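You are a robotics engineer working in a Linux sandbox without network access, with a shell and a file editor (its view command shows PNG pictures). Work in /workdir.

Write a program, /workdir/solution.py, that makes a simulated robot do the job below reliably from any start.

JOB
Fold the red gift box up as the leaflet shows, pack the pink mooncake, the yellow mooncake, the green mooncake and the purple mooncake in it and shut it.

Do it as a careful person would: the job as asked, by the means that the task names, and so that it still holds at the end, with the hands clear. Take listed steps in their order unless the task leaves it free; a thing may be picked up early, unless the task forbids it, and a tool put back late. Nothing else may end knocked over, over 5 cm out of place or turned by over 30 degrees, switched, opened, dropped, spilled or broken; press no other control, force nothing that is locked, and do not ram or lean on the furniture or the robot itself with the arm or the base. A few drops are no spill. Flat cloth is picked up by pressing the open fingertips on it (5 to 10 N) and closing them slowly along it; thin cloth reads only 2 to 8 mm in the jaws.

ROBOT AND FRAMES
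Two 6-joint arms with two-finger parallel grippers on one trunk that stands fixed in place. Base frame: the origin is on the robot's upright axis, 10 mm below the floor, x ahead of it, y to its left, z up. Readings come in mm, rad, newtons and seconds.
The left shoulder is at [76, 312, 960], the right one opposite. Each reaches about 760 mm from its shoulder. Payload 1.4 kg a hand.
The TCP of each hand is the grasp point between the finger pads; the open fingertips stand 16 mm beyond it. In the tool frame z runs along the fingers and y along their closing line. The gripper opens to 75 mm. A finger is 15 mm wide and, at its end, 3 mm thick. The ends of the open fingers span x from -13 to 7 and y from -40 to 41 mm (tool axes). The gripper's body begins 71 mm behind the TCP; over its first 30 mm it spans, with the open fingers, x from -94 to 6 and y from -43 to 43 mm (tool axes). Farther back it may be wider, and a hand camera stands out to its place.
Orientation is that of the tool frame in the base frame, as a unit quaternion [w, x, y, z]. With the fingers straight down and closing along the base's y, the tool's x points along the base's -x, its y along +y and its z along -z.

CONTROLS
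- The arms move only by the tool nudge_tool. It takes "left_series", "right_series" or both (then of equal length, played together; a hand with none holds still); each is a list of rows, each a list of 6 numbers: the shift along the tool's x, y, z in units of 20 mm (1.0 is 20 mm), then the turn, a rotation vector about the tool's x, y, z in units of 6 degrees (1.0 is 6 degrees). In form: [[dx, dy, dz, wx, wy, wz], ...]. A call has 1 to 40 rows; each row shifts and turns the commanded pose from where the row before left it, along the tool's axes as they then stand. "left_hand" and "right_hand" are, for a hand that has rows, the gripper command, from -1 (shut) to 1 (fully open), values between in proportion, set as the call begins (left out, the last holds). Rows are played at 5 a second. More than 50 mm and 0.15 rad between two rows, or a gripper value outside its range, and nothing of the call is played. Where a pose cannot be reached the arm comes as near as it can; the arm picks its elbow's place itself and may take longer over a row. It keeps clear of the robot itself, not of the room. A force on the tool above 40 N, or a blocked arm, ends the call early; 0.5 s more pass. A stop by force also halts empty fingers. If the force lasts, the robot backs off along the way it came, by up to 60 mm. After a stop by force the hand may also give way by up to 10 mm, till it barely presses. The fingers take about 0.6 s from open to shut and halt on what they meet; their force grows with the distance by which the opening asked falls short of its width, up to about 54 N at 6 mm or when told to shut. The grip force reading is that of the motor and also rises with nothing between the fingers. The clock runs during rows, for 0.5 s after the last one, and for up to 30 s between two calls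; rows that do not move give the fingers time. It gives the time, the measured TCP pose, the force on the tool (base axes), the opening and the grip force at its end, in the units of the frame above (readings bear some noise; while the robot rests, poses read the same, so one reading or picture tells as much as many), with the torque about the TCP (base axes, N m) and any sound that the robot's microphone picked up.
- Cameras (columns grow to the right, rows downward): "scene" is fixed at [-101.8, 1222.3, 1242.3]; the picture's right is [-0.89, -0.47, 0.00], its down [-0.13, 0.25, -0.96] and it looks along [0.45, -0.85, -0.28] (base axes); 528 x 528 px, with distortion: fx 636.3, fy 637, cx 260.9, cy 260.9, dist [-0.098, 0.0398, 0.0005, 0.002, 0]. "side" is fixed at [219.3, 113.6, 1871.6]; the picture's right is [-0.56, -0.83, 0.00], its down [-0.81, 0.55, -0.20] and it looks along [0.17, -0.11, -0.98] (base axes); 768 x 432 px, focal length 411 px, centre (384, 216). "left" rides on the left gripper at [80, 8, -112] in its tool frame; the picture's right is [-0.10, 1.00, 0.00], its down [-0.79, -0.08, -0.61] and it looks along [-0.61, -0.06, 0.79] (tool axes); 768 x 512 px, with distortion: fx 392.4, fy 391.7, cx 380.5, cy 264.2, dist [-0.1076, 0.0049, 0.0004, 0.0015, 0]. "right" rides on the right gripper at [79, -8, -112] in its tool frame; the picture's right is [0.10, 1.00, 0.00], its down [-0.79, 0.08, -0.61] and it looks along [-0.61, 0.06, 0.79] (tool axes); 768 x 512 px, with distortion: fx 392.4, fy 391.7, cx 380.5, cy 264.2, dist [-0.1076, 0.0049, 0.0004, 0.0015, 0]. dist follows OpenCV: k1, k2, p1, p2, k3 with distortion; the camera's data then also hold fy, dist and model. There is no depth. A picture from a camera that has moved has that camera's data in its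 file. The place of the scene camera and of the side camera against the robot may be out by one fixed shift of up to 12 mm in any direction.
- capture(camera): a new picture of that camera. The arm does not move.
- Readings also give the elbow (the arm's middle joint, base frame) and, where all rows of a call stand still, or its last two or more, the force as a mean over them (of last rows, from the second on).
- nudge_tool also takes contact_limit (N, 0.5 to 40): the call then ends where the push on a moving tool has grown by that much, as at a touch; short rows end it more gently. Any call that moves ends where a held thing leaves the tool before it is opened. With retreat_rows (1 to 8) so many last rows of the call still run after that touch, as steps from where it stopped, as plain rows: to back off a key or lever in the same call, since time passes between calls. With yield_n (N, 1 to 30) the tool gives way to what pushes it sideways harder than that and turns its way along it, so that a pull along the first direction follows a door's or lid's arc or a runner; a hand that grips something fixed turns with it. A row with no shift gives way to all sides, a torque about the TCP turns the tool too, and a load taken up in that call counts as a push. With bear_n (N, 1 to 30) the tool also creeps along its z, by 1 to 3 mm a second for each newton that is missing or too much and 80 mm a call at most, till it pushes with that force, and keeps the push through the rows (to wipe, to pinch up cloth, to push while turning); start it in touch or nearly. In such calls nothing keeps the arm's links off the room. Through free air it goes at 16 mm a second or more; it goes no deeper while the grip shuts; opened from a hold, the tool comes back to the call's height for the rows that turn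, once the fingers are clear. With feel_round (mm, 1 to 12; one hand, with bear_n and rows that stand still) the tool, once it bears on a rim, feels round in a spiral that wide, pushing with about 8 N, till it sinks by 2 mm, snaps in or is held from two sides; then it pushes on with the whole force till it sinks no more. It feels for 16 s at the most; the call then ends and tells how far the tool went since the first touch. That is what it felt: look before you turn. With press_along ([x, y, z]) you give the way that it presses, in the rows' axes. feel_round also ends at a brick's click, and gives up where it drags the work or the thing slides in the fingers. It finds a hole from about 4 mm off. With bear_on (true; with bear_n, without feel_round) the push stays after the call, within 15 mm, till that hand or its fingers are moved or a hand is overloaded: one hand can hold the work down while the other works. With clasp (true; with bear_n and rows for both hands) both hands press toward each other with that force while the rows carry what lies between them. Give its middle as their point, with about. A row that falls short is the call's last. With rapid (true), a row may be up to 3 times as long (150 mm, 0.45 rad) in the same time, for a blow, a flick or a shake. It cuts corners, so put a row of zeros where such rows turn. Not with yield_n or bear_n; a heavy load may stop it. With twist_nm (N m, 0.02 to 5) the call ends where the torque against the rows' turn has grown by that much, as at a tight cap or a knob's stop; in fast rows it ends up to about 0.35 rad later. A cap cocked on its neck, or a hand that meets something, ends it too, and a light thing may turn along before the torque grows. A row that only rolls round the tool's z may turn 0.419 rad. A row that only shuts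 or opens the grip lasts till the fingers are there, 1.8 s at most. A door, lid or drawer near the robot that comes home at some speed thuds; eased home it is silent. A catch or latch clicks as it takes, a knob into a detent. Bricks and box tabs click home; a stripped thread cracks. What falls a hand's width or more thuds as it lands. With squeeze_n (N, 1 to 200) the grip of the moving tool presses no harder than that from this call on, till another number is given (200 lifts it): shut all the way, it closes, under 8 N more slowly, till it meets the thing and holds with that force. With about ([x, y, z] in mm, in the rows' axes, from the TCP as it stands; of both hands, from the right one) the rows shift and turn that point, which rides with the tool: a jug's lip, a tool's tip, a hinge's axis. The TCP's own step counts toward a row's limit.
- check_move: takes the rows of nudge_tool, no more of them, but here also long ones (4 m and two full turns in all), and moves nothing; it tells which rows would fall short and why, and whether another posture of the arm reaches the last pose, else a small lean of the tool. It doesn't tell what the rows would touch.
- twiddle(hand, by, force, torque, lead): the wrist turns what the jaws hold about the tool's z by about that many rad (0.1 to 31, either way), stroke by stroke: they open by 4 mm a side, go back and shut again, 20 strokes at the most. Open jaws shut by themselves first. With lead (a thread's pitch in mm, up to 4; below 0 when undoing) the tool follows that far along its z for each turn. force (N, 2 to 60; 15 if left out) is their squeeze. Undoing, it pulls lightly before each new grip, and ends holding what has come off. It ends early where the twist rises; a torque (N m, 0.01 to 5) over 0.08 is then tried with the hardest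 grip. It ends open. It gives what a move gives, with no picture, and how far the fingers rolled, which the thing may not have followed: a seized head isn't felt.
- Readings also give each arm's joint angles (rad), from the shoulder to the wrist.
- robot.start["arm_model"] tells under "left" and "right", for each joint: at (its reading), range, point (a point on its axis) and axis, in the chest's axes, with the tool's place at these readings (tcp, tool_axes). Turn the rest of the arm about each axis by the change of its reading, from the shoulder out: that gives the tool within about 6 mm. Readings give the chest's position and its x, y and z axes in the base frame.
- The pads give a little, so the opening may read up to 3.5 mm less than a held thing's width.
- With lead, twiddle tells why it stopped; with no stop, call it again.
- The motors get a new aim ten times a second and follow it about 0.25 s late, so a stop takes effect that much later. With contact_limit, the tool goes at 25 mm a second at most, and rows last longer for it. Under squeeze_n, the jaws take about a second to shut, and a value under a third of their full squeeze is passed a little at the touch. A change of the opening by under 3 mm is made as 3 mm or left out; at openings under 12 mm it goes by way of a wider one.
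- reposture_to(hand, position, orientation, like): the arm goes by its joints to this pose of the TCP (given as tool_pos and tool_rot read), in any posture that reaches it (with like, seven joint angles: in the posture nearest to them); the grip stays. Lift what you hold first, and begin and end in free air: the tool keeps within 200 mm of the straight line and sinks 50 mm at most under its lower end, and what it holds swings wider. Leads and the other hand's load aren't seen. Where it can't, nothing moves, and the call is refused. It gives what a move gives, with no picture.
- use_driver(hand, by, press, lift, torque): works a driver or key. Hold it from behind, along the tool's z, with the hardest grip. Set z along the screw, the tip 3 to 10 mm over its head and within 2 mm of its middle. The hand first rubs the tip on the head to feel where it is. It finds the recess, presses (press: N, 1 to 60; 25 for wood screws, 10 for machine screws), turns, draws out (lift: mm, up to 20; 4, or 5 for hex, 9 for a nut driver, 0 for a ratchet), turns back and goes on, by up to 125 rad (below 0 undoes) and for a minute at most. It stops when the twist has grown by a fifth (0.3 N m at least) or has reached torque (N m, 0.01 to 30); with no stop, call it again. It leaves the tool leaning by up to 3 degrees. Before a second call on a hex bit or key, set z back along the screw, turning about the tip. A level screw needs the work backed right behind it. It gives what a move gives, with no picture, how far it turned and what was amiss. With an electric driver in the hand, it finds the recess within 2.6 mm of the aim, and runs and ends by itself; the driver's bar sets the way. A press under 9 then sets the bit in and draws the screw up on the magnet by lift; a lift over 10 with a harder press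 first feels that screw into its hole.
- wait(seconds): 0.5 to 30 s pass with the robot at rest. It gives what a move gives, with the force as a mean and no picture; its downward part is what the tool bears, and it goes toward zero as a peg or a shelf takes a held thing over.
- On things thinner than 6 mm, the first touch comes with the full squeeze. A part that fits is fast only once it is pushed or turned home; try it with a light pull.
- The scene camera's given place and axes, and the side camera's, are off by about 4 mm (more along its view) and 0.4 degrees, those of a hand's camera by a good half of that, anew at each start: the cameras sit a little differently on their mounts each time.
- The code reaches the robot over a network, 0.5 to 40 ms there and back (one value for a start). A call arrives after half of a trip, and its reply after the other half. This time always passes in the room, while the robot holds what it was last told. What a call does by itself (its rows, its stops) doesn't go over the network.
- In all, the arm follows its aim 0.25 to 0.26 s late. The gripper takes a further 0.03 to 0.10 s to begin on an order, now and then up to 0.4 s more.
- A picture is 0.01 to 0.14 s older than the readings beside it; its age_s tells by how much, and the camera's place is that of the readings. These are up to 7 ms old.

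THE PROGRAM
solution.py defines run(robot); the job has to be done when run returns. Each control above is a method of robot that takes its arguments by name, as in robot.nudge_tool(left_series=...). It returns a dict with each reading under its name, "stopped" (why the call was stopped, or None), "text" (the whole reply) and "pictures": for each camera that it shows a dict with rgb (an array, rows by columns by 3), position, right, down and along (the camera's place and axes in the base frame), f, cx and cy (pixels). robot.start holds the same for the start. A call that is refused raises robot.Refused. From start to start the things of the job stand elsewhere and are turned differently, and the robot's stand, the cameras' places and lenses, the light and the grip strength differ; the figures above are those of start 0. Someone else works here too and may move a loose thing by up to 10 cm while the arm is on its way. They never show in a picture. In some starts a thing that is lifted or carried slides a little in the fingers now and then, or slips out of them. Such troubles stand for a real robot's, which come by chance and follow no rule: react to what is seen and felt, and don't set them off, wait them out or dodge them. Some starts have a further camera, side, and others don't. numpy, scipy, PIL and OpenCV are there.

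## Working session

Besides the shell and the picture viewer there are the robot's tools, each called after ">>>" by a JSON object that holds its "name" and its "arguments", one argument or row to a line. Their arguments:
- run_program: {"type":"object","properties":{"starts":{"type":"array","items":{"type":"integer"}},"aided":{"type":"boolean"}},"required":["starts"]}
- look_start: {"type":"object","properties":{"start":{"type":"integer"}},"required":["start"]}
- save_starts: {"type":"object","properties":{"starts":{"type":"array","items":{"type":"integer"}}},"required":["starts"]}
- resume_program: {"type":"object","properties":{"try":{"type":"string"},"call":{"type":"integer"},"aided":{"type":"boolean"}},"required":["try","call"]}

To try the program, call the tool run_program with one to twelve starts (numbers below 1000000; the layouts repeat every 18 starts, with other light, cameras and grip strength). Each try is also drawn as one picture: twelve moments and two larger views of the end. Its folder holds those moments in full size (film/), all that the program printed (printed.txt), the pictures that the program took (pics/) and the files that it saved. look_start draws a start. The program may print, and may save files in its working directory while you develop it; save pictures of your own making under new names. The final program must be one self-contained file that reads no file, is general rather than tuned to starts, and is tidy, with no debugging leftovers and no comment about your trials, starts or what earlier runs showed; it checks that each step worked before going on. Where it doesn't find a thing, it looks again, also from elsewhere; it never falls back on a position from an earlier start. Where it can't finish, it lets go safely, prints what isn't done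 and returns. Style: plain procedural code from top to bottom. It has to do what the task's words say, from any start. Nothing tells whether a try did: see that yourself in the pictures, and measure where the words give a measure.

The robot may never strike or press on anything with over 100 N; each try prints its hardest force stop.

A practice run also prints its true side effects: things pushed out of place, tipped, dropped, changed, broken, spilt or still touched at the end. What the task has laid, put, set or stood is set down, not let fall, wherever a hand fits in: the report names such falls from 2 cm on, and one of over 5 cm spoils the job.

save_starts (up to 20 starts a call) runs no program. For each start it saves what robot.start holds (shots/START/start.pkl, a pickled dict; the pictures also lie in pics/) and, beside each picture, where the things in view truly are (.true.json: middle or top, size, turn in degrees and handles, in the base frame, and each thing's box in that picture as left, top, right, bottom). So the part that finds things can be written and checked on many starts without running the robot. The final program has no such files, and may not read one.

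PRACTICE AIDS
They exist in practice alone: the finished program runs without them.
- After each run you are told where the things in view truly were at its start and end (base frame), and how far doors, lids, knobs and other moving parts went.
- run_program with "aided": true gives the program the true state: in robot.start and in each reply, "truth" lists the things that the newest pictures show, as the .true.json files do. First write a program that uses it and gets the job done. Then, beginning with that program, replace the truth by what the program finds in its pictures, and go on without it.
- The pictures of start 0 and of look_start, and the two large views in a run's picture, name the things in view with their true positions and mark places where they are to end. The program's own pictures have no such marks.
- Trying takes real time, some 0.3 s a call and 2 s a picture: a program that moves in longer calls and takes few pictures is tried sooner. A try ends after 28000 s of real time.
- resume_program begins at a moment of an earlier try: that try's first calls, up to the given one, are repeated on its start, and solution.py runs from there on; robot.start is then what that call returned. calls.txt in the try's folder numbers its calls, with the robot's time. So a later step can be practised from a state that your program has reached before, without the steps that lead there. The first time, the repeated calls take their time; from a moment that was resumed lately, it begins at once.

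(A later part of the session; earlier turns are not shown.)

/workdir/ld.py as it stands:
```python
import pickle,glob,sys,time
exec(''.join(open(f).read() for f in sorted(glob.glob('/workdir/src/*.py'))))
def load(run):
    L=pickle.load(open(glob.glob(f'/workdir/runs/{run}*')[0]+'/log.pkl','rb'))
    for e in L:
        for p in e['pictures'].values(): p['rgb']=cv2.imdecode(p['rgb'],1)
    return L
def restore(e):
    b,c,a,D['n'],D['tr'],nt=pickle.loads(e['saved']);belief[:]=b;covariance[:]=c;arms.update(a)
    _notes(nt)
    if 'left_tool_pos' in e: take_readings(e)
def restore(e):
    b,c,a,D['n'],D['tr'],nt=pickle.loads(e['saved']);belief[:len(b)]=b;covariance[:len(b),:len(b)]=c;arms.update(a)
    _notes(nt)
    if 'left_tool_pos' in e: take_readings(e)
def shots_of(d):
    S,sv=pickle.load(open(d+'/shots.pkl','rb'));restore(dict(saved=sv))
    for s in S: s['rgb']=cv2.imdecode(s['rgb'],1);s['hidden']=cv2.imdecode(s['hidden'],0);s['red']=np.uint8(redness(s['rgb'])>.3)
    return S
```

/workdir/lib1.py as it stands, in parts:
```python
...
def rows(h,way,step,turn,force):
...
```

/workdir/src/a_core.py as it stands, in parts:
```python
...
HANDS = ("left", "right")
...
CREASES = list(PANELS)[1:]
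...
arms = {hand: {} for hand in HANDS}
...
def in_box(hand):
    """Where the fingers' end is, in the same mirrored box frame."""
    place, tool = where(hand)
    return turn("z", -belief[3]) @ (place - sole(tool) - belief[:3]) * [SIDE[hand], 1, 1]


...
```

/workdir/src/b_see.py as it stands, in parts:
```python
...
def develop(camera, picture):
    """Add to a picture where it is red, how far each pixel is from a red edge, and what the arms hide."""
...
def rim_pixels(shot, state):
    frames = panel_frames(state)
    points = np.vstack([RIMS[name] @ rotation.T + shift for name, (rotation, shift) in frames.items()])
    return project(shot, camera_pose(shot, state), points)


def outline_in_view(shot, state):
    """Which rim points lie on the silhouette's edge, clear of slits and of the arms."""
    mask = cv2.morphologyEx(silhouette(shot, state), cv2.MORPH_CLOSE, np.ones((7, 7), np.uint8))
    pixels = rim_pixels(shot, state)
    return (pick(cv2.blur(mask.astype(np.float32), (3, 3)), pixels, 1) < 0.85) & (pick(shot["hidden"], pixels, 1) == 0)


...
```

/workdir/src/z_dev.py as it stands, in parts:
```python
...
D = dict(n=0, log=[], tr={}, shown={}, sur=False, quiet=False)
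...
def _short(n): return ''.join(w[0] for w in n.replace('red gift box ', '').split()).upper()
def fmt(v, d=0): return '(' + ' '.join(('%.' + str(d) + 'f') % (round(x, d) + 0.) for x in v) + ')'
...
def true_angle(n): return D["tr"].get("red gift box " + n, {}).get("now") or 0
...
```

>>> {"name": "run_program", "arguments": {
  "starts": [18,20,21,24,25,27],
  "aided": true
}}

```text
start 18: the program ran to its end; ended at 365 s after 212 calls; force stops 0; side effects: giftbox front is still touched; picture: runs/078_start18/film.png
truly, at the start (base frame, mm): red gift box middle [467.0, 12.0, 739.0], turned -39.0 degrees; pink mooncake middle [532.0, -319.0, 750.0], turned -118.0 degrees; red gift box inside top [469.0, 15.0, 741.0], turned -39.0 degrees; yellow mooncake middle [694.0, -177.0, 750.0], turned 18.0 degrees; green mooncake middle [547.0, 448.0, 750.0], turned 84.0 degrees; purple mooncake middle [439.0, 315.0, 750.0], turned 92.0 degrees; red gift box front wall middle [408.0, -60.0, 739.0], turned to 0.0 degrees (shut 90.0, open 0.0); red gift box left front ear middle [321.0, 13.0, 739.0], turned to -0.0 degrees (shut 90.0, open 0.0); red gift box left inner wall middle [326.0, 127.0, 739.0], turned to 0.0 degrees (shut 90.0, open 0.0); red gift box left wall top middle [351.0, 107.0, 739.0], turned to 0.0 degrees (shut 90.0, open 0.0); red gift box right front ear middle [496.0, -131.0, 739.0], turned to -0.0 degrees (shut 90.0, open 0.0); red gift box left outer wall middle [376.0, 86.0, 739.0], turned to 0.0 degrees (shut 90.0, open 0.0); red gift box left back ear middle [437.0, 155.0, 739.0], turned to 0.0 degrees (shut 90.0, open 0.0); red gift box right outer wall middle [557.0, -63.0, 739.0], turned to 0.0 degrees (shut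 90.0, open 0.0); red gift box right wall top middle [582.0, -83.0, 739.0], turned to 0.0 degrees (shut 90.0, open 0.0); red gift box back wall middle [526.0, 84.0, 739.0], turned to -0.0 degrees (shut 90.0, open 0.0)
truly, at the end (base frame, mm): red gift box middle [389.0, 2.0, 739.0], turned -90.0 degrees; pink mooncake middle [532.0, -319.0, 750.0], turned -118.0 degrees; red gift box inside top [393.0, 2.0, 741.0], turned -90.0 degrees; yellow mooncake middle [440.0, -357.0, 750.0], turned -8.0 degrees; green mooncake middle [547.0, 448.0, 750.0], turned 84.0 degrees; purple mooncake middle [433.0, 395.0, 750.0], turned 102.0 degrees; red gift box left front ear middle [353.0, 88.0, 767.0], turned to 87.5 degrees (shut 90.0, open 0.0); red gift box front wall middle [325.0, 1.0, 768.0], turned to 89.0 degrees (shut 90.0, open 0.0); red gift box right front ear middle [326.0, -112.0, 767.0], turned to 0.0 degrees (shut 90.0, open 0.0); red gift box left outer wall middle [388.0, 119.0, 739.0], turned to 0.1 degrees (shut 90.0, open 0.0); red gift box right outer wall middle [390.0, -116.0, 739.0], turned to 0.0 degrees (shut 90.0, open 0.0); red gift box left back ear middle [430.0, 94.0, 771.0], turned to 75.2 degrees (shut 90.0, open 0.0); red gift box left wall top middle [388.0, 152.0, 739.0], turned to 1.0 degrees (shut 90.0, open 0.0); red gift box right wall top middle [391.0, -148.0, 739.0], turned to 0.1 degrees (shut 90.0, open 0.0); red gift box back wall middle [458.0, 2.0, 768.0], turned to 80.7 degrees (shut 90.0, open 0.0); red gift box left inner wall middle [388.0, 183.0, 740.0], turned to -0.0 degrees (shut 90.0, open 0.0)
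truly, parts that move: red gift box front wall turns from 90 (shut) to 0 (open) degrees: 0 at the start, 0 to 127 on the way, 89 at the end; red gift box left front ear turns from 90 (shut) to 0 (open) degrees: -0 at the start, -0 to 155.5 on the way, 87.5 at the end; red gift box left inner wall turns from 90 (shut) to 0 (open) degrees: 0 at the start, 0 to 0 on the way, -0 at the end; red gift box left wall top turns from 90 (shut) to 0 (open) degrees: 0 at the start, 0 to 1.1 on the way, 1 at the end; red gift box right front ear turns from 90 (shut) to 0 (open) degrees: -0 at the start, -0 to -0 on the way, 0 at the end; red gift box left outer wall turns from 90 (shut) to 0 (open) degrees: 0 at the start, -0.1 to 0.9 on the way, 0.1 at the end; red gift box left back ear turns from 90 (shut) to 0 (open) degrees: 0 at the start, -50.7 to 135 on the way, 75.2 at the end; red gift box right outer wall turns from 90 (shut) to 0 (open) degrees: 0 at the start, 0 to 1 on the way, 0 at the end

start 20: the program ran to its end; ended at 887 s after 512 calls; force stops 0; side effects: none; picture: runs/078_start20/film.png
truly, at the start (base frame, mm): red gift box middle [308.0, 19.0, 739.0], turned -83.0 degrees; pink mooncake middle [507.0, -232.0, 749.0], turned -104.0 degrees; red gift box inside top [312.0, 19.0, 740.0], turned -83.0 degrees; yellow mooncake middle [612.0, -121.0, 749.0], turned -147.0 degrees; green mooncake middle [393.0, 332.0, 749.0], turned -173.0 degrees; purple mooncake middle [520.0, 343.0, 749.0], turned 131.0 degrees; red gift box right wall top middle [326.0, -130.0, 739.0], turned to 0.0 degrees (shut 90.0, open 0.0); red gift box right outer wall middle [322.0, -98.0, 739.0], turned to 0.0 degrees (shut 90.0, open 0.0);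 red gift box right inner wall middle [330.0, -161.0, 739.0], turned to 0.0 degrees (shut 90.0, open 0.0); red gift box right front ear middle [231.0, -105.0, 739.0], turned to -0.0 degrees (shut 90.0, open 0.0); red gift box right back ear middle [413.0, -82.0, 739.0], turned to 0.0 degrees (shut 90.0, open 0.0); red gift box front wall middle [216.0, 7.0, 739.0], turned to 0.0 degrees (shut 90.0, open 0.0); red gift box back wall middle [400.0, 30.0, 739.0], turned to -0.0 degrees (shut 90.0, open 0.0); red gift box right lid wing middle [505.0, -56.0, 739.0], turned to 0.0 degrees (shut 90.0, open 0.0); red gift box lid middle [491.0, 42.0, 739.0], turned to -0.0 degrees (shut 90.0, open 0.0); red gift box left outer wall middle [293.0, 136.0, 739.0], turned to 0.0 degrees (shut 90.0, open 0.0)
truly, at the end (base frame, mm): red gift box middle [435.0, -3.0, 739.0], turned -87.0 degrees; yellow mooncake middle [412.0, -35.0, 752.0], turned -173.0 degrees; green mooncake middle [466.0, 27.0, 752.0], turned -179.0 degrees; purple mooncake middle [410.0, 27.0, 752.0], turned 85.0 degrees; red gift box left lid wing middle [430.0, 71.0, 817.0], turned to 97.7 degrees (shut 90.0, open 0.0); red gift box left wall top middle [430.0, 82.0, 797.0], turned to 80.8 degrees (shut 90.0, open 0.0); red gift box right lid wing middle [439.0, -77.0, 817.0], turned to 97.2 degrees (shut 90.0, open 0.0); red gift box right wall top middle [440.0, -88.0, 797.0], turned to 81.4 degrees (shut 90.0, open 0.0); red gift box left outer wall middle [430.0, 85.0, 768.0], turned to 89.6 degrees (shut 90.0, open 0.0); red gift box left inner wall middle [430.0, 78.0, 769.0], turned to 98.4 degrees (shut 90.0, open 0.0); red gift box right outer wall middle [440.0, -91.0, 768.0], turned to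 89.6 degrees (shut 90.0, open 0.0); red gift box left front ear middle [395.0, 80.0, 766.0], turned to 89.6 degrees (shut 90.0, open 0.0); red gift box tuck flap middle [373.0, -6.0, 866.0], turned to 44.6 degrees (shut 90.0, open 0.0); red gift box lid middle [448.0, -2.0, 834.0], turned to 54.2 degrees (shut 90.0, open 0.0); red gift box back wall middle [499.0, 1.0, 768.0], turned to 89.8 degrees (shut 90.0, open 0.0); red gift box front wall middle [371.0, -7.0, 768.0], turned to 90.7 degrees (shut 90.0, open 0.0)
truly, parts that move: red gift box right wall top turns from 90 (shut) to 0 (open) degrees: 0 at the start, 0 to 98.2 on the way, 81.4 at the end; red gift box right outer wall turns from 90 (shut) to 0 (open) degrees: 0 at the start, 0 to 90.5 on the way, 89.6 at the end; red gift box right inner wall turns from 90 (shut) to 0 (open) degrees: 0 at the start, 0 to 109.8 on the way, 97.8 at the end; red gift box right front ear turns from 90 (shut) to 0 (open) degrees: -0 at the start, -0 to 150.1 on the way, 89.6 at the end; red gift box right back ear turns from 90 (shut) to 0 (open) degrees: 0 at the start, -45.6 to 141.4 on the way, 89.6 at the end; red gift box front wall turns from 90 (shut) to 0 (open) degrees: 0 at the start, 0 to 126.9 on the way, 90.7 at the end; red gift box back wall turns from 90 (shut) to 0 (open) degrees: -0 at the start, -0 to 153.2 on the way, 89.8 at the end; red gift box right lid wing turns from 90 (shut) to 0 (open) degrees: 0 at the start, 0 to 172 on the way, 97.2 at the end

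start 21: the program ran to its end; ended at 292 s after 168 calls; force stops 0; side effects: giftbox front is still touched; picture: runs/078_start21/film.png
truly, at the start (base frame, mm): red gift box middle [452.0, -100.0, 751.0], turned -93.0 degrees; pink mooncake middle [568.0, -367.0, 762.0], turned 124.0 degrees; red gift box inside top [456.0, -100.0, 753.0], turned -93.0 degrees; yellow mooncake middle [717.0, -295.0, 762.0], turned -98.0 degrees; green mooncake middle [622.0, 297.0, 762.0], turned -172.0 degrees; purple mooncake middle [649.0, 83.0, 762.0], turned 179.0 degrees; red gift box right front ear middle [355.0, -209.0, 751.0], turned to -0.0 degrees (shut 90.0, open 0.0); red gift box right outer wall middle [447.0, -217.0, 751.0], turned to 0.0 degrees (shut 90.0, open 0.0); red gift box right wall top middle [445.0, -249.0, 751.0], turned to 0.0 degrees (shut 90.0, open 0.0); red gift box front wall middle [359.0, -95.0, 751.0], turned to 0.0 degrees (shut 90.0, open 0.0); red gift box right inner wall middle [444.0, -281.0, 751.0], turned to 0.0 degrees (shut 90.0, open 0.0); red gift box right back ear middle [538.0, -217.0, 751.0], turned to 0.0 degrees (shut 90.0, open 0.0); red gift box left front ear middle [366.0, 18.0, 751.0], turned to -0.0 degrees (shut 90.0, open 0.0); red gift box back wall middle [545.0, -104.0, 751.0], turned to -0.0 degrees (shut 90.0, open 0.0); red gift box left outer wall middle [457.0, 18.0, 751.0], turned to 0.0 degrees (shut 90.0, open 0.0); red gift box left wall top middle [459.0, 50.0, 751.0], turned to 0.0 degrees (shut 90.0, open 0.0)
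truly, at the end (base frame, mm): red gift box middle [386.0, -1.0, 751.0], turned -90.0 degrees; pink mooncake middle [567.0, -367.0, 762.0], turned 124.0 degrees; red gift box inside top [390.0, -1.0, 753.0], turned -90.0 degrees; yellow mooncake middle [548.0, -469.0, 762.0], turned -108.0 degrees; green mooncake middle [622.0, 297.0, 762.0], turned -172.0 degrees; purple mooncake middle [650.0, 95.0, 762.0], turned 163.0 degrees; red gift box left front ear middle [350.0, 86.0, 779.0], turned to 85.5 degrees (shut 90.0, open 0.0); red gift box front wall middle [322.0, -1.0, 780.0], turned to 89.8 degrees (shut 90.0, open 0.0); red gift box right front ear middle [323.0, -115.0, 779.0], turned to 0.0 degrees (shut 90.0, open 0.0); red gift box left outer wall middle [385.0, 117.0, 751.0], turned to 0.0 degrees (shut 90.0, open 0.0); red gift box right outer wall middle [387.0, -118.0, 751.0], turned to 0.1 degrees (shut 90.0, open 0.0); red gift box left back ear middle [428.0, 92.0, 784.0], turned to 75.4 degrees (shut 90.0, open 0.0); red gift box left wall top middle [385.0, 149.0, 752.0], turned to 1.2 degrees (shut 90.0, open 0.0); red gift box right wall top middle [387.0, -151.0, 751.0], turned to 0.2 degrees (shut 90.0, open 0.0); red gift box back wall middle [456.0, 0.0, 780.0], turned to 78.5 degrees (shut 90.0, open 0.0); red gift box left inner wall middle [385.0, 181.0, 752.0], turned to 0.0 degrees (shut 90.0, open 0.0)
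truly, parts that move: red gift box right front ear turns from 90 (shut) to 0 (open) degrees: -0 at the start, -0 to -0 on the way, 0 at the end; red gift box right outer wall turns from 90 (shut) to 0 (open) degrees: 0 at the start, 0 to 0.3 on the way, 0.1 at the end; red gift box right wall top turns from 90 (shut) to 0 (open) degrees: 0 at the start, 0 to 0.2 on the way, 0.2 at the end; red gift box front wall turns from 90 (shut) to 0 (open) degrees: 0 at the start, 0 to 127.2 on the way, 89.8 at the end; red gift box right inner wall turns from 90 (shut) to 0 (open) degrees: 0 at the start, 0 to 0 on the way, 0 at the end; red gift box right back ear turns from 90 (shut) to 0 (open) degrees: 0 at the start, -44.5 to 0.1 on the way, -19.9 at the end; red gift box left front ear turns from 90 (shut) to 0 (open) degrees: -0 at the start, -0 to 152.5 on the way, 85.5 at the end; red gift box back wall turns from 90 (shut) to 0 (open) degrees: -0 at the start, -0 to 152.9 on the way, 78.5 at the end

start 24: the program ran to its end; ended at 337 s after 194 calls; force stops 0; side effects: giftbox front is still touched; picture: runs/078_start24/film.png
truly, at the start (base frame, mm): red gift box middle [415.0, -82.0, 748.0], turned -81.0 degrees; pink mooncake middle [655.0, -297.0, 759.0], turned 113.0 degrees; red gift box inside top [419.0, -81.0, 750.0], turned -81.0 degrees; yellow mooncake middle [468.0, -390.0, 759.0], turned 42.0 degrees; green mooncake middle [372.0, 247.0, 759.0], turned 126.0 degrees; purple mooncake middle [613.0, 218.0, 759.0], turned -167.0 degrees; red gift box left front ear middle [306.0, 15.0, 748.0], turned to -0.0 degrees (shut 90.0, open 0.0); red gift box left wall top middle [391.0, 66.0, 748.0], turned to 0.0 degrees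 (shut 90.0, open 0.0); red gift box left inner wall middle [386.0, 97.0, 748.0], turned to 0.0 degrees (shut 90.0, open 0.0); red gift box left outer wall middle [396.0, 34.0, 748.0], turned to 0.0 degrees (shut 90.0, open 0.0); red gift box right front ear middle [343.0, -209.0, 748.0], turned to -0.0 degrees (shut 90.0, open 0.0); red gift box front wall middle [323.0, -97.0, 748.0], turned to 0.0 degrees (shut 90.0, open 0.0); red gift box right wall top middle [439.0, -230.0, 748.0], turned to 0.0 degrees (shut 90.0, open 0.0); red gift box right outer wall middle [434.0, -198.0, 748.0], turned to 0.0 degrees (shut 90.0, open 0.0); red gift box right inner wall middle [444.0, -261.0, 748.0], turned to 0.0 degrees (shut 90.0, open 0.0); red gift box left back ear middle [487.0, 45.0, 748.0], turned to 0.0 degrees (shut 90.0, open 0.0)
truly, at the end (base frame, mm): red gift box middle [392.0, 0.0, 748.0], turned -90.0 degrees; pink mooncake middle [655.0, -297.0, 759.0], turned 113.0 degrees; red gift box inside top [396.0, 0.0, 750.0], turned -90.0 degrees; yellow mooncake middle [468.0, -390.0, 759.0], turned 42.0 degrees; green mooncake middle [369.0, 373.0, 759.0], turned -166.0 degrees; purple mooncake middle [585.0, 252.0, 759.0], turned 175.0 degrees; red gift box left front ear middle [356.0, 88.0, 776.0], turned to 85.6 degrees (shut 90.0, open 0.0); red gift box front wall middle [327.0, 1.0, 777.0], turned to 89.5 degrees (shut 90.0, open 0.0); red gift box right front ear middle [327.0, -113.0, 776.0], turned to 0.0 degrees (shut 90.0, open 0.0); red gift box left outer wall middle [392.0, 118.0, 748.0], turned to 0.0 degrees (shut 90.0, open 0.0); red gift box right outer wall middle [391.0, -117.0, 748.0], turned to 0.0 degrees (shut 90.0, open 0.0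); red gift box left back ear middle [434.0, 94.0, 780.0], turned to 71.7 degrees (shut 90.0, open 0.0); red gift box left wall top middle [392.0, 150.0, 748.0], turned to 1.1 degrees (shut 90.0, open 0.0); red gift box right wall top middle [391.0, -149.0, 748.0], turned to 0.1 degrees (shut 90.0, open 0.0); red gift box back wall middle [461.0, 0.0, 777.0], turned to 79.7 degrees (shut 90.0, open 0.0); red gift box left inner wall middle [392.0, 182.0, 749.0], turned to -0.0 degrees (shut 90.0, open 0.0)
truly, parts that move: red gift box left front ear turns from 90 (shut) to 0 (open) degrees: -0 at the start, -0 to 152.8 on the way, 85.6 at the end; red gift box left wall top turns from 90 (shut) to 0 (open) degrees: 0 at the start, 0 to 1.1 on the way, 1.1 at the end; red gift box left inner wall turns from 90 (shut) to 0 (open) degrees: 0 at the start, 0 to 0 on the way, -0 at the end; red gift box left outer wall turns from 90 (shut) to 0 (open) degrees: 0 at the start, -0.1 to 0.9 on the way, 0 at the end; red gift box right front ear turns from 90 (shut) to 0 (open) degrees: -0 at the start, -0 to -0 on the way, 0 at the end; red gift box front wall turns from 90 (shut) to 0 (open) degrees: 0 at the start, 0 to 127.1 on the way, 89.5 at the end; red gift box right wall top turns from 90 (shut) to 0 (open) degrees: 0 at the start, 0 to 0.1 on the way, 0.1 at the end; red gift box right outer wall turns from 90 (shut) to 0 (open) degrees: 0 at the start, 0 to 0.6 on the way, 0 at the end

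start 25: the program ran to its end; ended at 447 s after 259 calls; force stops 0; side effects: giftbox front is still touched; picture: runs/078_start25/film.png
truly, at the start (base frame, mm): red gift box middle [440.0, -61.0, 751.0], turned 112.0 degrees; pink mooncake middle [480.0, -344.0, 761.0], turned -97.0 degrees; red gift box inside top [437.0, -62.0, 752.0], turned 112.0 degrees; yellow mooncake middle [382.0, -325.0, 761.0], turned -172.0 degrees; green mooncake middle [446.0, 249.0, 761.0], turned 101.0 degrees; purple mooncake middle [399.0, 321.0, 761.0], turned -62.0 degrees; red gift box right back ear middle [313.0, 10.0, 751.0], turned to 0.0 degrees (shut 90.0, open 0.0); red gift box right inner wall middle [373.0, 108.0, 751.0], turned to 0.0 degrees (shut 90.0, open 0.0); red gift box right wall top middle [384.0, 78.0, 751.0], turned to 0.0 degrees (shut 90.0, open 0.0); red gift box right lid wing middle [231.0, -39.0, 751.0], turned to 0.0 degrees (shut 90.0, open 0.0); red gift box right outer wall middle [396.0, 48.0, 751.0], turned to 0.0 degrees (shut 90.0, open 0.0); red gift box back wall middle [354.0, -96.0, 751.0], turned to -0.0 degrees (shut 90.0, open 0.0); red gift box right front ear middle [483.0, 79.0, 751.0], turned to -0.0 degrees (shut 90.0, open 0.0); red gift box lid middle [269.0, -130.0, 751.0], turned to -0.0 degrees (shut 90.0, open 0.0); red gift box left lid wing middle [304.0, -222.0, 751.0], turned to 0.0 degrees (shut 90.0, open 0.0); red gift box tuck flap middle [188.0, -162.0, 751.0], turned to -0.0 degrees (shut 90.0, open 0.0)
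truly, at the end (base frame, mm): red gift box middle [392.0, -1.0, 751.0], turned -90.0 degrees; pink mooncake middle [515.0, -379.0, 761.0], turned -99.0 degrees; red gift box inside top [396.0, -1.0, 752.0], turned -90.0 degrees; yellow mooncake middle [378.0, -411.0, 761.0], turned 161.0 degrees; green mooncake middle [547.0, 294.0, 761.0], turned 89.0 degrees; purple mooncake middle [392.0, 367.0, 761.0], turned -78.0 degrees; red gift box left front ear middle [357.0, 87.0, 779.0], turned to 85.2 degrees (shut 90.0, open 0.0); red gift box front wall middle [328.0, 0.0, 779.0], turned to 89.7 degrees (shut 90.0, open 0.0); red gift box right front ear middle [327.0, -114.0, 778.0], turned to 0.0 degrees (shut 90.0, open 0.0); red gift box left outer wall middle [392.0, 117.0, 751.0], turned to 0.0 degrees (shut 90.0, open 0.0); red gift box right outer wall middle [391.0, -118.0, 751.0], turned to 0.0 degrees (shut 90.0, open 0.0); red gift box left back ear middle [435.0, 92.0, 784.0], turned to 73.0 degrees (shut 90.0, open 0.0); red gift box left wall top middle [393.0, 149.0, 751.0], turned to 1.2 degrees (shut 90.0, open 0.0); red gift box right wall top middle [391.0, -151.0, 751.0], turned to 0.1 degrees (shut 90.0, open 0.0); red gift box back wall middle [462.0, -1.0, 779.0], turned to 77.9 degrees (shut 90.0, open 0.0); red gift box left inner wall middle [393.0, 181.0, 751.0], turned to 0.0 degrees (shut 90.0, open 0.0)
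truly, parts that move: red gift box right back ear turns from 90 (shut) to 0 (open) degrees: 0 at the start, -47.1 to 0.1 on the way, -21.6 at the end; red gift box right inner wall turns from 90 (shut) to 0 (open) degrees: 0 at the start, 0 to 0 on the way, 0 at the end; red gift box right wall top turns from 90 (shut) to 0 (open) degrees: 0 at the start, 0 to 0.1 on the way, 0.1 at the end; red gift box right lid wing turns from 90 (shut) to 0 (open) degrees: 0 at the start, 0 to 39.8 on the way, 16.5 at the end; red gift box right outer wall turns from 90 (shut) to 0 (open) degrees: 0 at the start, 0 to 0.7 on the way, 0 at the end; red gift box back wall turns from 90 (shut) to 0 (open) degrees: -0 at the start, -0.1 to 153.7 on the way, 77.9 at the end; red gift box right front ear turns from 90 (shut) to 0 (open) degrees: -0 at the start, -0 to 0.1 on the way, 0 at the end; red gift box lid turns from 90 (shut) to 0 (open) degrees: -0 at the start, -1.3 to 5.3 on the way, 0.8 at the end

start 27: the program ran to its end; ended at 305 s after 179 calls; force stops 0; side effects: giftbox front is still touched; picture: runs/078_start27/film.png
truly, at the start (base frame, mm): red gift box middle [432.0, -23.0, 748.0], turned -123.0 degrees; pink mooncake middle [413.0, -262.0, 758.0], turned 157.0 degrees; red gift box inside top [436.0, -25.0, 749.0], turned -123.0 degrees; yellow mooncake middle [531.0, -316.0, 758.0], turned -65.0 degrees; green mooncake middle [608.0, 242.0, 758.0], turned 5.0 degrees; purple mooncake middle [535.0, 265.0, 758.0], turned -173.0 degrees; red gift box right inner wall middle [334.0, -176.0, 748.0], turned to 0.0 degrees (shut 90.0, open 0.0); red gift box right wall top middle [352.0, -149.0, 748.0], turned to 0.0 degrees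 (shut 90.0, open 0.0); red gift box left front ear middle [416.0, 122.0, 748.0], turned to -0.0 degrees (shut 90.0, open 0.0); red gift box right back ear middle [448.0, -168.0, 748.0], turned to 0.0 degrees (shut 90.0, open 0.0); red gift box right outer wall middle [369.0, -122.0, 748.0], turned to 0.0 degrees (shut 90.0, open 0.0)
truly, at the end (base frame, mm): red gift box middle [381.0, 3.0, 748.0], turned -89.0 degrees; pink mooncake middle [412.0, -373.0, 758.0], turned 168.0 degrees; red gift box inside top [385.0, 3.0, 749.0], turned -89.0 degrees; yellow mooncake middle [531.0, -316.0, 758.0], turned -65.0 degrees; green mooncake middle [608.0, 242.0, 758.0], turned 5.0 degrees; purple mooncake middle [535.0, 265.0, 758.0], turned -173.0 degrees; red gift box left front ear middle [344.0, 89.0, 776.0], turned to 84.9 degrees (shut 90.0, open 0.0); red gift box front wall middle [317.0, 1.0, 776.0], turned to 89.7 degrees (shut 90.0, open 0.0); red gift box right front ear middle [319.0, -112.0, 775.0], turned to 0.0 degrees (shut 90.0, open 0.0); red gift box left outer wall middle [379.0, 120.0, 748.0], turned to 0.0 degrees (shut 90.0, open 0.0); red gift box right outer wall middle [383.0, -115.0, 748.0], turned to 0.0 degrees (shut 90.0, open 0.0); red gift box left back ear middle [421.0, 96.0, 780.0], turned to 73.7 degrees (shut 90.0, open 0.0); red gift box left wall top middle [378.0, 153.0, 748.0], turned to 1.2 degrees (shut 90.0, open 0.0); red gift box right wall top middle [384.0, -147.0, 748.0], turned to 0.0 degrees (shut 90.0, open 0.0); red gift box back wall middle [451.0, 4.0, 776.0], turned to 79.4 degrees (shut 90.0, open 0.0); red gift box left inner wall middle [378.0, 184.0, 748.0], turned to -0.0 degrees (shut 90.0, open 0.0)
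truly, parts that move: red gift box right inner wall turns from 90 (shut) to 0 (open) degrees: 0 at the start, 0 to 0 on the way, -0 at the end; red gift box right wall top turns from 90 (shut) to 0 (open) degrees: 0 at the start, 0 to 0.1 on the way, 0 at the end; red gift box left front ear turns from 90 (shut) to 0 (open) degrees: -0 at the start, -0 to 151.5 on the way, 84.9 at the end; red gift box right back ear turns from 90 (shut) to 0 (open) degrees: 0 at the start, -49.5 to 0.1 on the way, -23.1 at the end; red gift box right outer wall turns from 90 (shut) to 0 (open) degrees: 0 at the start, 0 to 0.5 on the way, 0 at the end; red gift box right front ear turns from 90 (shut) to 0 (open) degrees: -0 at the start, -0 to -0 on the way, 0 at the end; red gift box right lid wing turns from 90 (shut) to 0 (open) degrees: 0 at the start, 0 to 38.3 on the way, 15 at the end; red gift box left inner wall turns from 90 (shut) to 0 (open) degrees: 0 at the start, 0 to 0 on the way, -0 at the end
```

```bash
cd /workdir; cat > s <<'E'
#!/bin/bash
# s [run] [pattern] [tail]
r=${1:--}; [ "$r" = - ] && r=$(ls runs | tail -1 | cut -c1-3)
for d in runs/$r*; do echo "== $d"; grep -E "${2:-LOOK|UNFIN|END|spot|SOUND|REFUS}" $d/out.txt | tail -${3:-200} | cut -c1-${4:-170}; done
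E
chmod +x s; ./s
```

```text
== runs/078_start18
55 LOOK (97 69 100 100) e(0.0 0.0 0.0)
   spot purple [1.5 0.2 0.4]
   spot yellow [-1.5 -3.4  0.3]
82 LOOK (99 67 100 100) e(-0.6 0.1 -0.2)
91 LOOK (100 90 100 100) e(-1.0 0.4 0.6)
100 LOOK (100 84 88 100) e(-0.6 -0.2 0.1)
117 LOOK (95 82 89 100) e(-0.2 0.1 0.0) RLW=10+1
134 LOOK (99 83 89 100) e(-0.4 0.1 0.9) RLW=18+2
149 LOOK (99 90 88 100) e(-1.2 -0.4 0.5) BW=48-1
167 LOOK (95 67 100 100) e(-0.4 0.6 0.5) FW=71+1 BW=42+0
185 LOOK (100 90 98 100) e(0.0 0.7 0.6) BW=90+2 LBE=-24+1 RBE=-24+3
194 LOOK (100 28 100 99) e(1.6 0.4 1.0)
209 LOOK (100 35 100 96) e(1.4 0.5 1.1) LFE=88-5 LBE=75+7
UNFINISHED the front wall could not be held
END t=365 BL=819,103,870/-79 BW=81 FW=89 GM=547,448,750/84 LBE=75 LFE=88 LWT=1 PM=433,395,750/102 PM=532,-319,750/-118 RBE=-24 RGB=389,2,739/-90 RLW=16 YM=440,-357,750/-8
== runs/078_start20
55 LOOK (81 61 100 100) e(0.0 0.0 0.0)
   spot green [ 0.8 -0.9 89. ]
   spot pink [ -2.8   1.9 -90.2]
   spot pink [-3.3  2.1 -0.5]
   spot yellow [-3.3 -4.1  0.2]
106 LOOK (88 41 100 100) e(0.1 -0.4 -0.4)
124 LOOK (100 40 100 100) e(0.3 -0.4 -0.6) RLW=13+0
139 LOOK (68 85 100 100) e(-0.6 -0.7 0.0) BW=47+1
157 LOOK (69 58 90 94) e(0.5 -0.3 -0.5) FW=71+1 BW=43-0
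175 LOOK (95 79 88 100) e(1.6 -0.8 -0.7) BW=88+4 L=5-6 LBE=-21+3 RBE=-21+4
184 LOOK (75 11 98 100) e(4.0 -0.4 -0.3)
199 LOOK (36 19 99 100) e(3.9 0.1 -0.3) LFE=85-2 LBE=79-2
211 LOOK (15 9 100 100) e(3.9 -1.0 -0.4) LFE=85+9
226 LOOK (7 28 100 99) e(3.8 -0.3 -0.4) LFE=85+10 RFE=84-3 RBE=79+1
240 LOOK (0 51 100 100) e(3.1 -1.3 -0.5) BW=74+0 LFE=85+9 ROW=46+1 RBE=91-11
260 LOOK (75 5 98 100) e(3.0 -0.1 -0.4) BW=74-0 LOW=47+1 LFE=86+8 LBE=91-8 RBE=79+12
269 LOOK (76 61 96 99) e(1.3 -0.5 -0.2) BW=88+2 LFE=86+8
   SOUND ['heard: click, click']
293 LOOK (60 73 98 100) e(1.0 -1.5 -0.1) LOW=90-2 LWT=81+15 LIW=98+1
308 LOOK (0 50 100 99) e(2.9 0.3 -0.2) L=-17+1 RFE=86-8
   SOUND ['heard: click, click']
328 LOOK (0 12 96 97) e(2.7 -0.2 -0.2) LBE=90-9 ROW=90-3 RWT=81+7 RIW=98+3 RFE=90-12 RBE=90-10
336 LOOK (47 39 100 99) e(1.3 -1.2 0.1) LWT=81-6 LBE=90-9 RWT=81+7 RBE=90-8
   spot pink [-5.4  1.3 91. ]
352 LOOK (31 34 100 100) e(1.0 -0.4 0.1) LWT=81-8 LBE=90-8 RWT=81+7 RBE=90-8
   spot yellow [ 0.2  0.8 88.7]
368 LOOK (62 41 100 99) e(1.0 -0.4 0.1) LWT=81-7 LBE=90-8 RIW=98+7 RBE=90-8
   spot green [-3.4 -1.4 -0.3]
384 LOOK (41 41 100 100) e(1.3 -0.4 0.0) LWT=81-7 LBE=90-9 RWT=81-6 RIW=98+20 RBE=90-8
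   spot purple [-6.9 -2.9 -2.1]
404 LOOK (9 0 100 98) e(2.6 0.7 0.0) LWT=81-7 LBE=90-8 RWT=81-8 RBE=90-9
416 LOOK (70 0 97 96) e(3.2 -0.3 -0.5) L=-2+0 LWT=81-7 LBE=90-7 LLW=55+1 RWT=81-8 RBE=90-9
426 LOOK (38 0 98 98) e(2.6 0.2 -0.3) L=-3-0 LWT=81-7 LBE=90-7 LLW=98+6 RWT=81-10 RBE=90-9
438 LOOK (0 5 100 97) e(2.5 -2.6 -0.2) LWT=81-8 LBE=90-8 LLW=98+7 RWT=81-10 RBE=90-8
450 LOOK (0 55 100 96) e(2.8 -2.4 -0.3) L=0-1 LWT=81-9 LBE=90-8 LLW=98+7 RBE=90-9 RLW=55+1
462 LOOK (0 50 99 99) e(3.3 -1.0 0.2) L=-4-2 TF=49+2 LWT=81-9 LBE=90-9 RBE=90-9
472 LOOK (0 14 99 98) e(3.2 -1.7 0.2) L=-2-2 LWT=81-9 LBE=90-9 RBE=90-8 RLW=98+4
480 LOOK (49 49 98 95) e(1.2 0.7 -0.2) LWT=81-13 LBE=90-9 LLW=98+6 RBE=90-8
496 LOOK (58 57 91 78) e(-1.1 -2.7 0.4) L=53+45 TF=47+43 LBE=90-10 LLW=98+6 RWT=81-7
512 LOOK (59 43 93 82) e(-0.9 -2.5 0.1) L=54+37 TF=45+46 LBE=90-10 LLW=98+6 RWT=81-7
UNFINISHED the lid is not shut
END t=0 BL=767,77,870/-86 BW=90 FW=91 GM=466,27,752/-179 L=54 LBE=90 LFE=90 LIW=98 LLW=98 LOW=90 LWT=81 PM=410,27,752/85 PM=459,-33,752/-89 RBE=90 RFE=90 RGB=435,-3,739/-
== runs/078_start21
53 LOOK (100 100 100 100) e(0.0 0.0 0.0)
   spot yellow [-11.1  -2.5 -90.1]
71 LOOK (97 100 100 100) e(-2.3 0.8 -0.6)
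90 LOOK (85 99 100 100) e(-0.8 0.4 -0.9) RLW=15+0
105 LOOK (100 100 100 100) e(-1.7 1.1 -0.7) BW=50-1
123 LOOK (95 100 100 100) e(-0.4 0.0 -0.7) FW=71+1 BW=44+0
141 LOOK (100 99 100 97) e(-1.0 0.2 -0.5) BW=91-1 LBE=-20+2 RBE=-20+2
150 LOOK (73 32 100 97) e(1.6 0.9 0.1)
165 LOOK (82 50 100 100) e(1.2 0.5 0.2) LFE=86-5 LBE=75+4
UNFINISHED the front wall could not be held
END t=292 BL=883,-107,883/-90 BW=78 FW=90 GM=622,297,762/-172 L=1 LBE=75 LFE=86 LWT=1 PM=567,-367,762/124 PM=650,95,762/163 RBE=-20 RGB=386,-1,751/-90 RLW=16 YM=548,-469,
== runs/078_start24
55 LOOK (100 100 100 100) e(0.0 0.0 0.0)
   spot green [-2.2 -1.  -0.6]
   spot purple [ 3.8  3.4 -1. ]
82 LOOK (100 90 100 100) e(-5.6 0.8 -0.6)
99 LOOK (100 90 100 100) e(-1.8 0.8 -0.5) RLW=9+0
116 LOOK (100 89 100 100) e(-2.1 0.4 -0.6) RLW=16+0
131 LOOK (52 96 100 100) e(-3.4 0.1 0.1) BW=49+0
149 LOOK (81 96 94 100) e(-0.9 0.3 -0.6) FW=71+0 BW=42+0
167 LOOK (99 99 93 99) e(-1.2 0.3 -0.3) BW=91-0 LBE=-25+1 RBE=-25+2
176 LOOK (100 36 100 97) e(-0.9 1.0 0.0)
191 LOOK (97 9 100 100) e(-0.9 1.1 -0.1) LFE=86-2 LBE=72+15
UNFINISHED the front wall could not be held
END t=336 BW=80 FW=90 GM=369,373,759/-166 LBE=72 LFE=86 LWT=1 PM=585,252,759/175 PM=655,-297,759/113 RBE=-25 RGB=392,0,748/-90 RLW=14 YM=468,-390,759/42
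== runs/078_start25
55 LOOK (39 58 91 94) e(0.0 0.0 0.0)
   spot yellow [0.7 0.6 1.4]
   spot purple [-2.6 -0.2 -2.4]
   spot green [ -0.5   1.6 -89.8]
   spot pink [  0.7  -0.2 -89.8]
100 LOOK (37 92 100 100) e(-2.3 0.8 0.1)
109 LOOK (39 96 100 100) e(-3.3 0.2 0.3)
118 LOOK (25 96 100 100) e(-1.9 0.4 -0.3)
127 LOOK (33 97 100 100) e(-2.1 0.4 0.7)
136 LOOK (36 99 100 100) e(-2.6 0.0 0.8)
145 LOOK (19 84 100 100) e(-3.1 0.3 -0.2)
154 LOOK (24 99 100 100) e(-2.4 0.0 -0.3)
163 LOOK (39 100 100 100) e(-2.6 0.3 -0.4)
181 LOOK (43 99 100 100) e(-1.4 0.2 0.4) RLW=14-0
196 LOOK (38 100 100 100) e(-1.8 -0.4 0.2) BW=48+1
214 LOOK (42 92 89 97) e(-2.1 0.0 0.4) FW=71+1 BW=41-0
232 LOOK (82 99 91 99) e(-2.3 0.2 -0.3) BW=90+0 LBE=-22+2 RBE=-22+2
241 LOOK (54 29 100 100) e(-0.5 -0.3 0.1)
256 LOOK (53 30 100 100) e(-0.1 -0.4 -0.1) LFE=85+13 LBE=73+1
UNFINISHED the front wall could not be held
END t=447 BL=801,30,882/-81 BW=78 FW=90 GM=547,294,761/89 L=1 LBE=73 LFE=85 LWT=1 PM=392,367,761/-78 PM=515,-379,761/-99 RBE=-22 RGB=392,-1,751/-90 RLW=16 YM=378,-411,761
== runs/078_start27
55 LOOK (99 100 100 100) e(0.0 0.0 0.0)
   spot pink [ 2.   0.6 -0.5]
73 LOOK (100 100 100 100) e(-1.8 0.6 -0.5)
82 LOOK (100 100 100 100) e(-3.2 -0.2 -0.2)
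101 LOOK (100 100 100 100) e(-0.6 0.2 -0.4) RLW=13+1
116 LOOK (100 100 100 100) e(-1.9 0.0 -0.2) BW=49-2
134 LOOK (100 95 100 100) e(-1.1 -0.3 -0.3) FW=71+1 BW=42+1
152 LOOK (100 99 100 100) e(-2.0 -0.2 0.0) BW=91-1 LBE=-23+1 RBE=-23+2
161 LOOK (95 34 100 99) e(0.6 1.6 -0.1)
176 LOOK (95 50 99 100) e(-0.1 0.6 0.0) LFE=85-5 LBE=74+9
UNFINISHED the front wall could not be held
END t=305 BW=79 FW=90 GM=608,242,758/5 L=1 LBE=74 LFE=85 LWT=1 PM=412,-373,758/168 PM=535,265,758/-173 RBE=-23 RGB=381,3,748/-89 RLW=15 YM=531,-316,758/-65
```

```bash
cd /workdir && for s in 18 21 24; do grep -E 'clasp' runs/078_start$s/out.txt | tail -6 | cut -c1-110; done; echo; awk '$1>=480 && $1<=496' runs/078_start20/out.txt | cut -c1-140; echo; awk '$1>=83 && $1<=116' runs/078_start24/out.txt | cut -c1-100; grep awk runs/078_start21/out.txt
```

```text
186 clasp r(44 -83 70)e(1 -3 -2)F(1 1 1)g44.5/0   
187 clasp r(42 -71 30)e(2 -5 -3)F(1 -2 0)g44.5/0   
188 clasp r(42 -64 30)e(-6 7 5)F(0 -1 1)g4.2/1 BW=87 FW=86 RGB=392,2,740/-90  
210 clasp l(44 -65 70)e(6 -4 -1)F(0 0 0)g45.4/0   
211 clasp l(42 -65 30)e(5 -3 0)F(1 1 3)g45.4/0   
212 clasp l(42 -64 30)e(2 1 0)F(1 -1 1)g8.8/0   
142 clasp r(44 -80 70)e(0 -2 0)F(0 1 3)g45.5/0 L=1  
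143 clasp r(42 -70 30)e(2 -4 -2)F(0 0 1)g45.5/0   
144 clasp r(42 -64 30)e(-2 2 0)F(0 -1 1)g2.6/60 BW=86 FW=90  
166 clasp l(44 -64 70)e(3 1 -2)F(0 1 1)g44.4/0   
167 clasp l(42 -65 30)e(5 -2 -2)F(0 0 1)g44.4/0   
168 clasp l(42 -64 30)e(2 1 -2)F(1 -1 2)g9.3/0   
168 clasp r(44 -82 70)e(2 -4 -2)F(1 1 1)g45.1/0   
169 clasp r(42 -71 30)e(2 -4 -1)F(0 -1 1)g45.1/0   
170 clasp r(42 -64 30)e(-2 2 1)F(0 0 1)g2.4/49 BW=86 FW=90 RGB=391,1,748/-90  
192 clasp l(44 -64 70)e(5 -3 -1)F(0 0 0)g44.4/0   
193 clasp l(42 -65 30)e(4 -3 -1)F(0 1 1)g44.4/0   
194 clasp l(42 -64 30)e(2 -1 -2)F(1 -1 0)g9.1/0   

480 LOOK (49 49 98 95) e(1.2 0.7 -0.2) LWT=81-13 LBE=90-9 LLW=98+6 RBE=90-8
481 shut_li l(110 95 40)e(0 0 5)F(0 -1 2)   
482 shut_li r(4 84 234)e(-1 -1 -1)F(2 -4 -2)g57.9/0   
483 shut_li r(4 -24 153)e(2 1 -3)F(-2 2 2)g57.9/0 BW=91 L=43 TF=55  
484 shut_li l(5 80 14)e(-3 1 1)F(1 0 1)   
485 shut_li l(0 74 1)e(0 1 3)F(0 0 2)   
486 bear_do l(0 74 4)e(5 1 -11)F(-1 2 11)   
487 shut_li r(7 -34 65)e(3 -6 -5)F(1 -2 4)g58.3/1 GM=446,25,752/177 L=82 PM=393,28,752/82 PM=447,-33,752/-90 RGB=413,-2,739/-91 TF=77 YM=391
488 shut_li r(-3 -25 68)e(7 -12 -7)F(3 -5 6)g58.1/0 FW=91 L=86 TF=51  
489 shut_li r(4 -34 64)e(5 -3 2)F(2 -4 11) TF=41  
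490 shut_li r(0 -27 118)e(-3 0 0)F(-2 3 0) L=59  
491 let_go l(105 95 33)e(1 8 0)F(0 -3 0) TF=43  
492 stand_b l(245 2 185)e(1 -3 0)F(1 3 0) r(245 18 185)e(-3 -2 -2)F(-1 -3 0) GM=457,25,752/178 L=54 PM=403,27,752/83 PM=459,-33,752/-89 RGB=
496 LOOK (58 57 91 78) e(-1.1 -2.7 0.4) L=53+45 TF=47+43 LBE=90-10 LLW=98+6 RWT=81-7

83 curl r(98 195 14)e(-2 -1 1)F(0 0 1)g67.9/0   
84 curl r(99 195 -1)e(0 -1 3)F(-1 -1 2)g67.9/0   
85 curl r(100 194 1)e(5 -6 -7)F(-2 2 16)g67.5/0   
86 curl r(100 194 1)e(4 -4 -5)F(1 -1 18)g67.5/0   
87 curl r(100 194 1)e(3 -4 -5)F(2 -2 18)g61.2/8   
88 curl r(96 194 4)e(5 -4 -5)F(3 -1 20)g59.1/12 RLW=6  
89 curl r(94 194 8)e(5 -4 -6)F(4 -2 21)g58.8/10 RLW=14  
90 curl r(93 194 11)e(5 -4 -6)F(3 -1 21)g55.3/5 RLW=22  
91 curl r(90 194 14)e(7 -3 -7)F(5 -1 22)g50.8/9 RLW=28  
92 curl r(87 194 16)e(10 -3 -8)F(5 0 21)g44.1/11 RLW=32  
93 curl r(87 194 16)e(11 -1 -6)F(2 2 10)g49.7/0 RLW=9  
94 let_go r(123 193 61)e(1 -1 -1)F(-2 3 -1)g50.0/0   
95 stand_b l(244 26 185)e(1 1 -2)F(0 -1 -1) r(245 -6 185)e(1 1 -3)F(-1 -1 -1)   
99 LOOK (100 90 100 100) e(-1.8 0.8 -0.5) RLW=9+0
100 curl r(98 195 14)e(-2 -2 0)F(0 0 1)g68.2/0   
101 curl r(99 196 -1)e(2 -3 1)F(-1 0 2)g68.2/0   
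102 curl r(101 193 1)e(4 -6 -7)F(-3 5 14)g67.9/0   
103 curl r(101 193 1)e(3 -3 -5)F(0 -1 15)g67.9/0   
104 curl r(101 193 1)e(3 -3 -5)F(1 1 15)g56.3/8   
105 curl r(96 193 4)e(7 -3 -5)F(4 -3 22)g55.6/13 RLW=16  
106 curl r(95 193 7)e(7 -3 -6)F(5 -1 20)g53.5/8 RLW=23  
107 curl r(93 193 11)e(8 -3 -6)F(4 0 20)g51.4/9 RLW=31  
108 curl r(90 193 13)e(9 -3 -7)F(6 0 19)g46.2/8 RLW=36  
109 curl r(87 193 15)e(11 -3 -7)F(5 1 22)g44.8/16 RLW=43  
110 curl r(87 193 15)e(12 -1 -3)F(4 1 9)g50.0/0 RLW=16  
111 let_go r(124 192 62)e(0 2 1)F(0 3 1)g50.8/0   
112 stand_b l(244 26 185)e(0 1 -2)F(-1 -2 0) r(245 -6 185)e(0 0 -1)F(-1 -2 0)   
116 LOOK (100 89 100 100) e(-2.1 0.4 -0.6) RLW=16+0
awkward ['purple', 'yellow']
awkward ['purple']
awkward ['purple']
```

```bash
cd /workdir && cat > tr.py <<'E'
# tr.py run from to : hands in the true box frame
from ld import *
L=load(sys.argv[1])
for e in L:
    if int(sys.argv[2])<=e['n']<=int(sys.argv[3]) and 'left_tool_pos' in e:
        restore(e);t=D['tr']['red gift box']
        print(e['n'],*[h[0]+fmt(in_box(h))+'F'+fmt(arms[h]['force'])+'g%.0f'%arms[h]['gap'] for h in HANDS],t['centre'],t['yaw'],t.get('tilt'),*['%s=%.0f'%(_short(n),true_angle(n)) for n in CREASES if _short(n) in sys.argv[4:]])
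E
python3 tr.py 078_start20 481 492 L TF; python3 tr.py 074 410 432 L TF
```

```text
Traceback (most recent call last):
  File "/workdir/tr.py", line 7, in <module>
    print(e['n'],*[h[0]+fmt(in_box(h))+'F'+fmt(arms[h]['force'])+'g%.0f'%arms[h]['gap'] for h in HANDS],t['centre'],t['yaw'],t.get('tilt'),*['%s=%.0f'%(_short(n),true_angle(n)) for n in CREASES if _short(n) in sys.argv[4:]])
                                                                                                                                                                                                     ^^^^^^
NameError: name '_short' is not defined
Traceback (most recent call last):
  File "/workdir/tr.py", line 7, in <module>
    print(e['n'],*[h[0]+fmt(in_box(h))+'F'+fmt(arms[h]['force'])+'g%.0f'%arms[h]['gap'] for h in HANDS],t['centre'],t['yaw'],t.get('tilt'),*['%s=%.0f'%(_short(n),true_angle(n)) for n in CREASES if _short(n) in sys.argv[4:]])
                                                                                                                                                                                                     ^^^^^^
NameError: name '_short' is not defined
```

```bash
cd /workdir && ls runs/078_start20/pics | tail -12; cat > ov.py <<'E'
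# ov.py run n[,n..] [cams] [h]: pictures of the look ending at call n, with the fitted outline
from ld import *
def look_at(L,n):
    i=[k for k,e in enumerate(L) if e['n']==n][0];j=max(k for k in range(i) if 'look' in L[k]);nx=next((e for e in L[i+1:]),L[i])
    S=[]
    for e in L[j+1:i+1]:
        if 'left_tool_pos' in e: restore(e)
        S+=[develop(c,p) for c,p in e['pictures'].items()]
    return S,L[j],nx
if __name__=='__main__':
    L=load(sys.argv[1]);rows=[];H=int(sys.argv[4]) if len(sys.argv)>4 else 340
    for n in map(int,sys.argv[2].split(',')):
        S,_,nx=look_at(L,n);st=pickle.loads(nx['saved'])[0];ims=[]
        for s in S:
            if len(sys.argv)>3 and s['camera'] not in sys.argv[3]: continue
            im=s['rgb'][...,::-1].copy();P=rim_pixels(s,st);z=1
            if s['camera'] not in HANDS:
                c=P.mean(0);z=3;M=np.array([[3,0,256-3*c[0]],[0,3,256-3*c[1]]]);im=cv2.warpAffine(im,M,(512,512));P=P*3+M[:,2]
            for p in P[outline_in_view(s,st)]: cv2.circle(im,tuple(np.int32(p).tolist()),1,(0,255,0),-1)
            ims.append(cv2.resize(im,None,fx=H/512,fy=H/512,interpolation=cv2.INTER_AREA))
        rows.append(np.hstack(ims))
    cv2.imwrite('v/m.png',np.vstack(rows))
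E
python3 ov.py 078_start20 211,480,496 left,right,scene 380
```

```text
534_scene.json
534_scene.png
535_side.json
535_side.png
548_left.json
548_left.png
549_right.json
549_right.png
550_scene.json
550_scene.png
551_side.json
551_side.png
```

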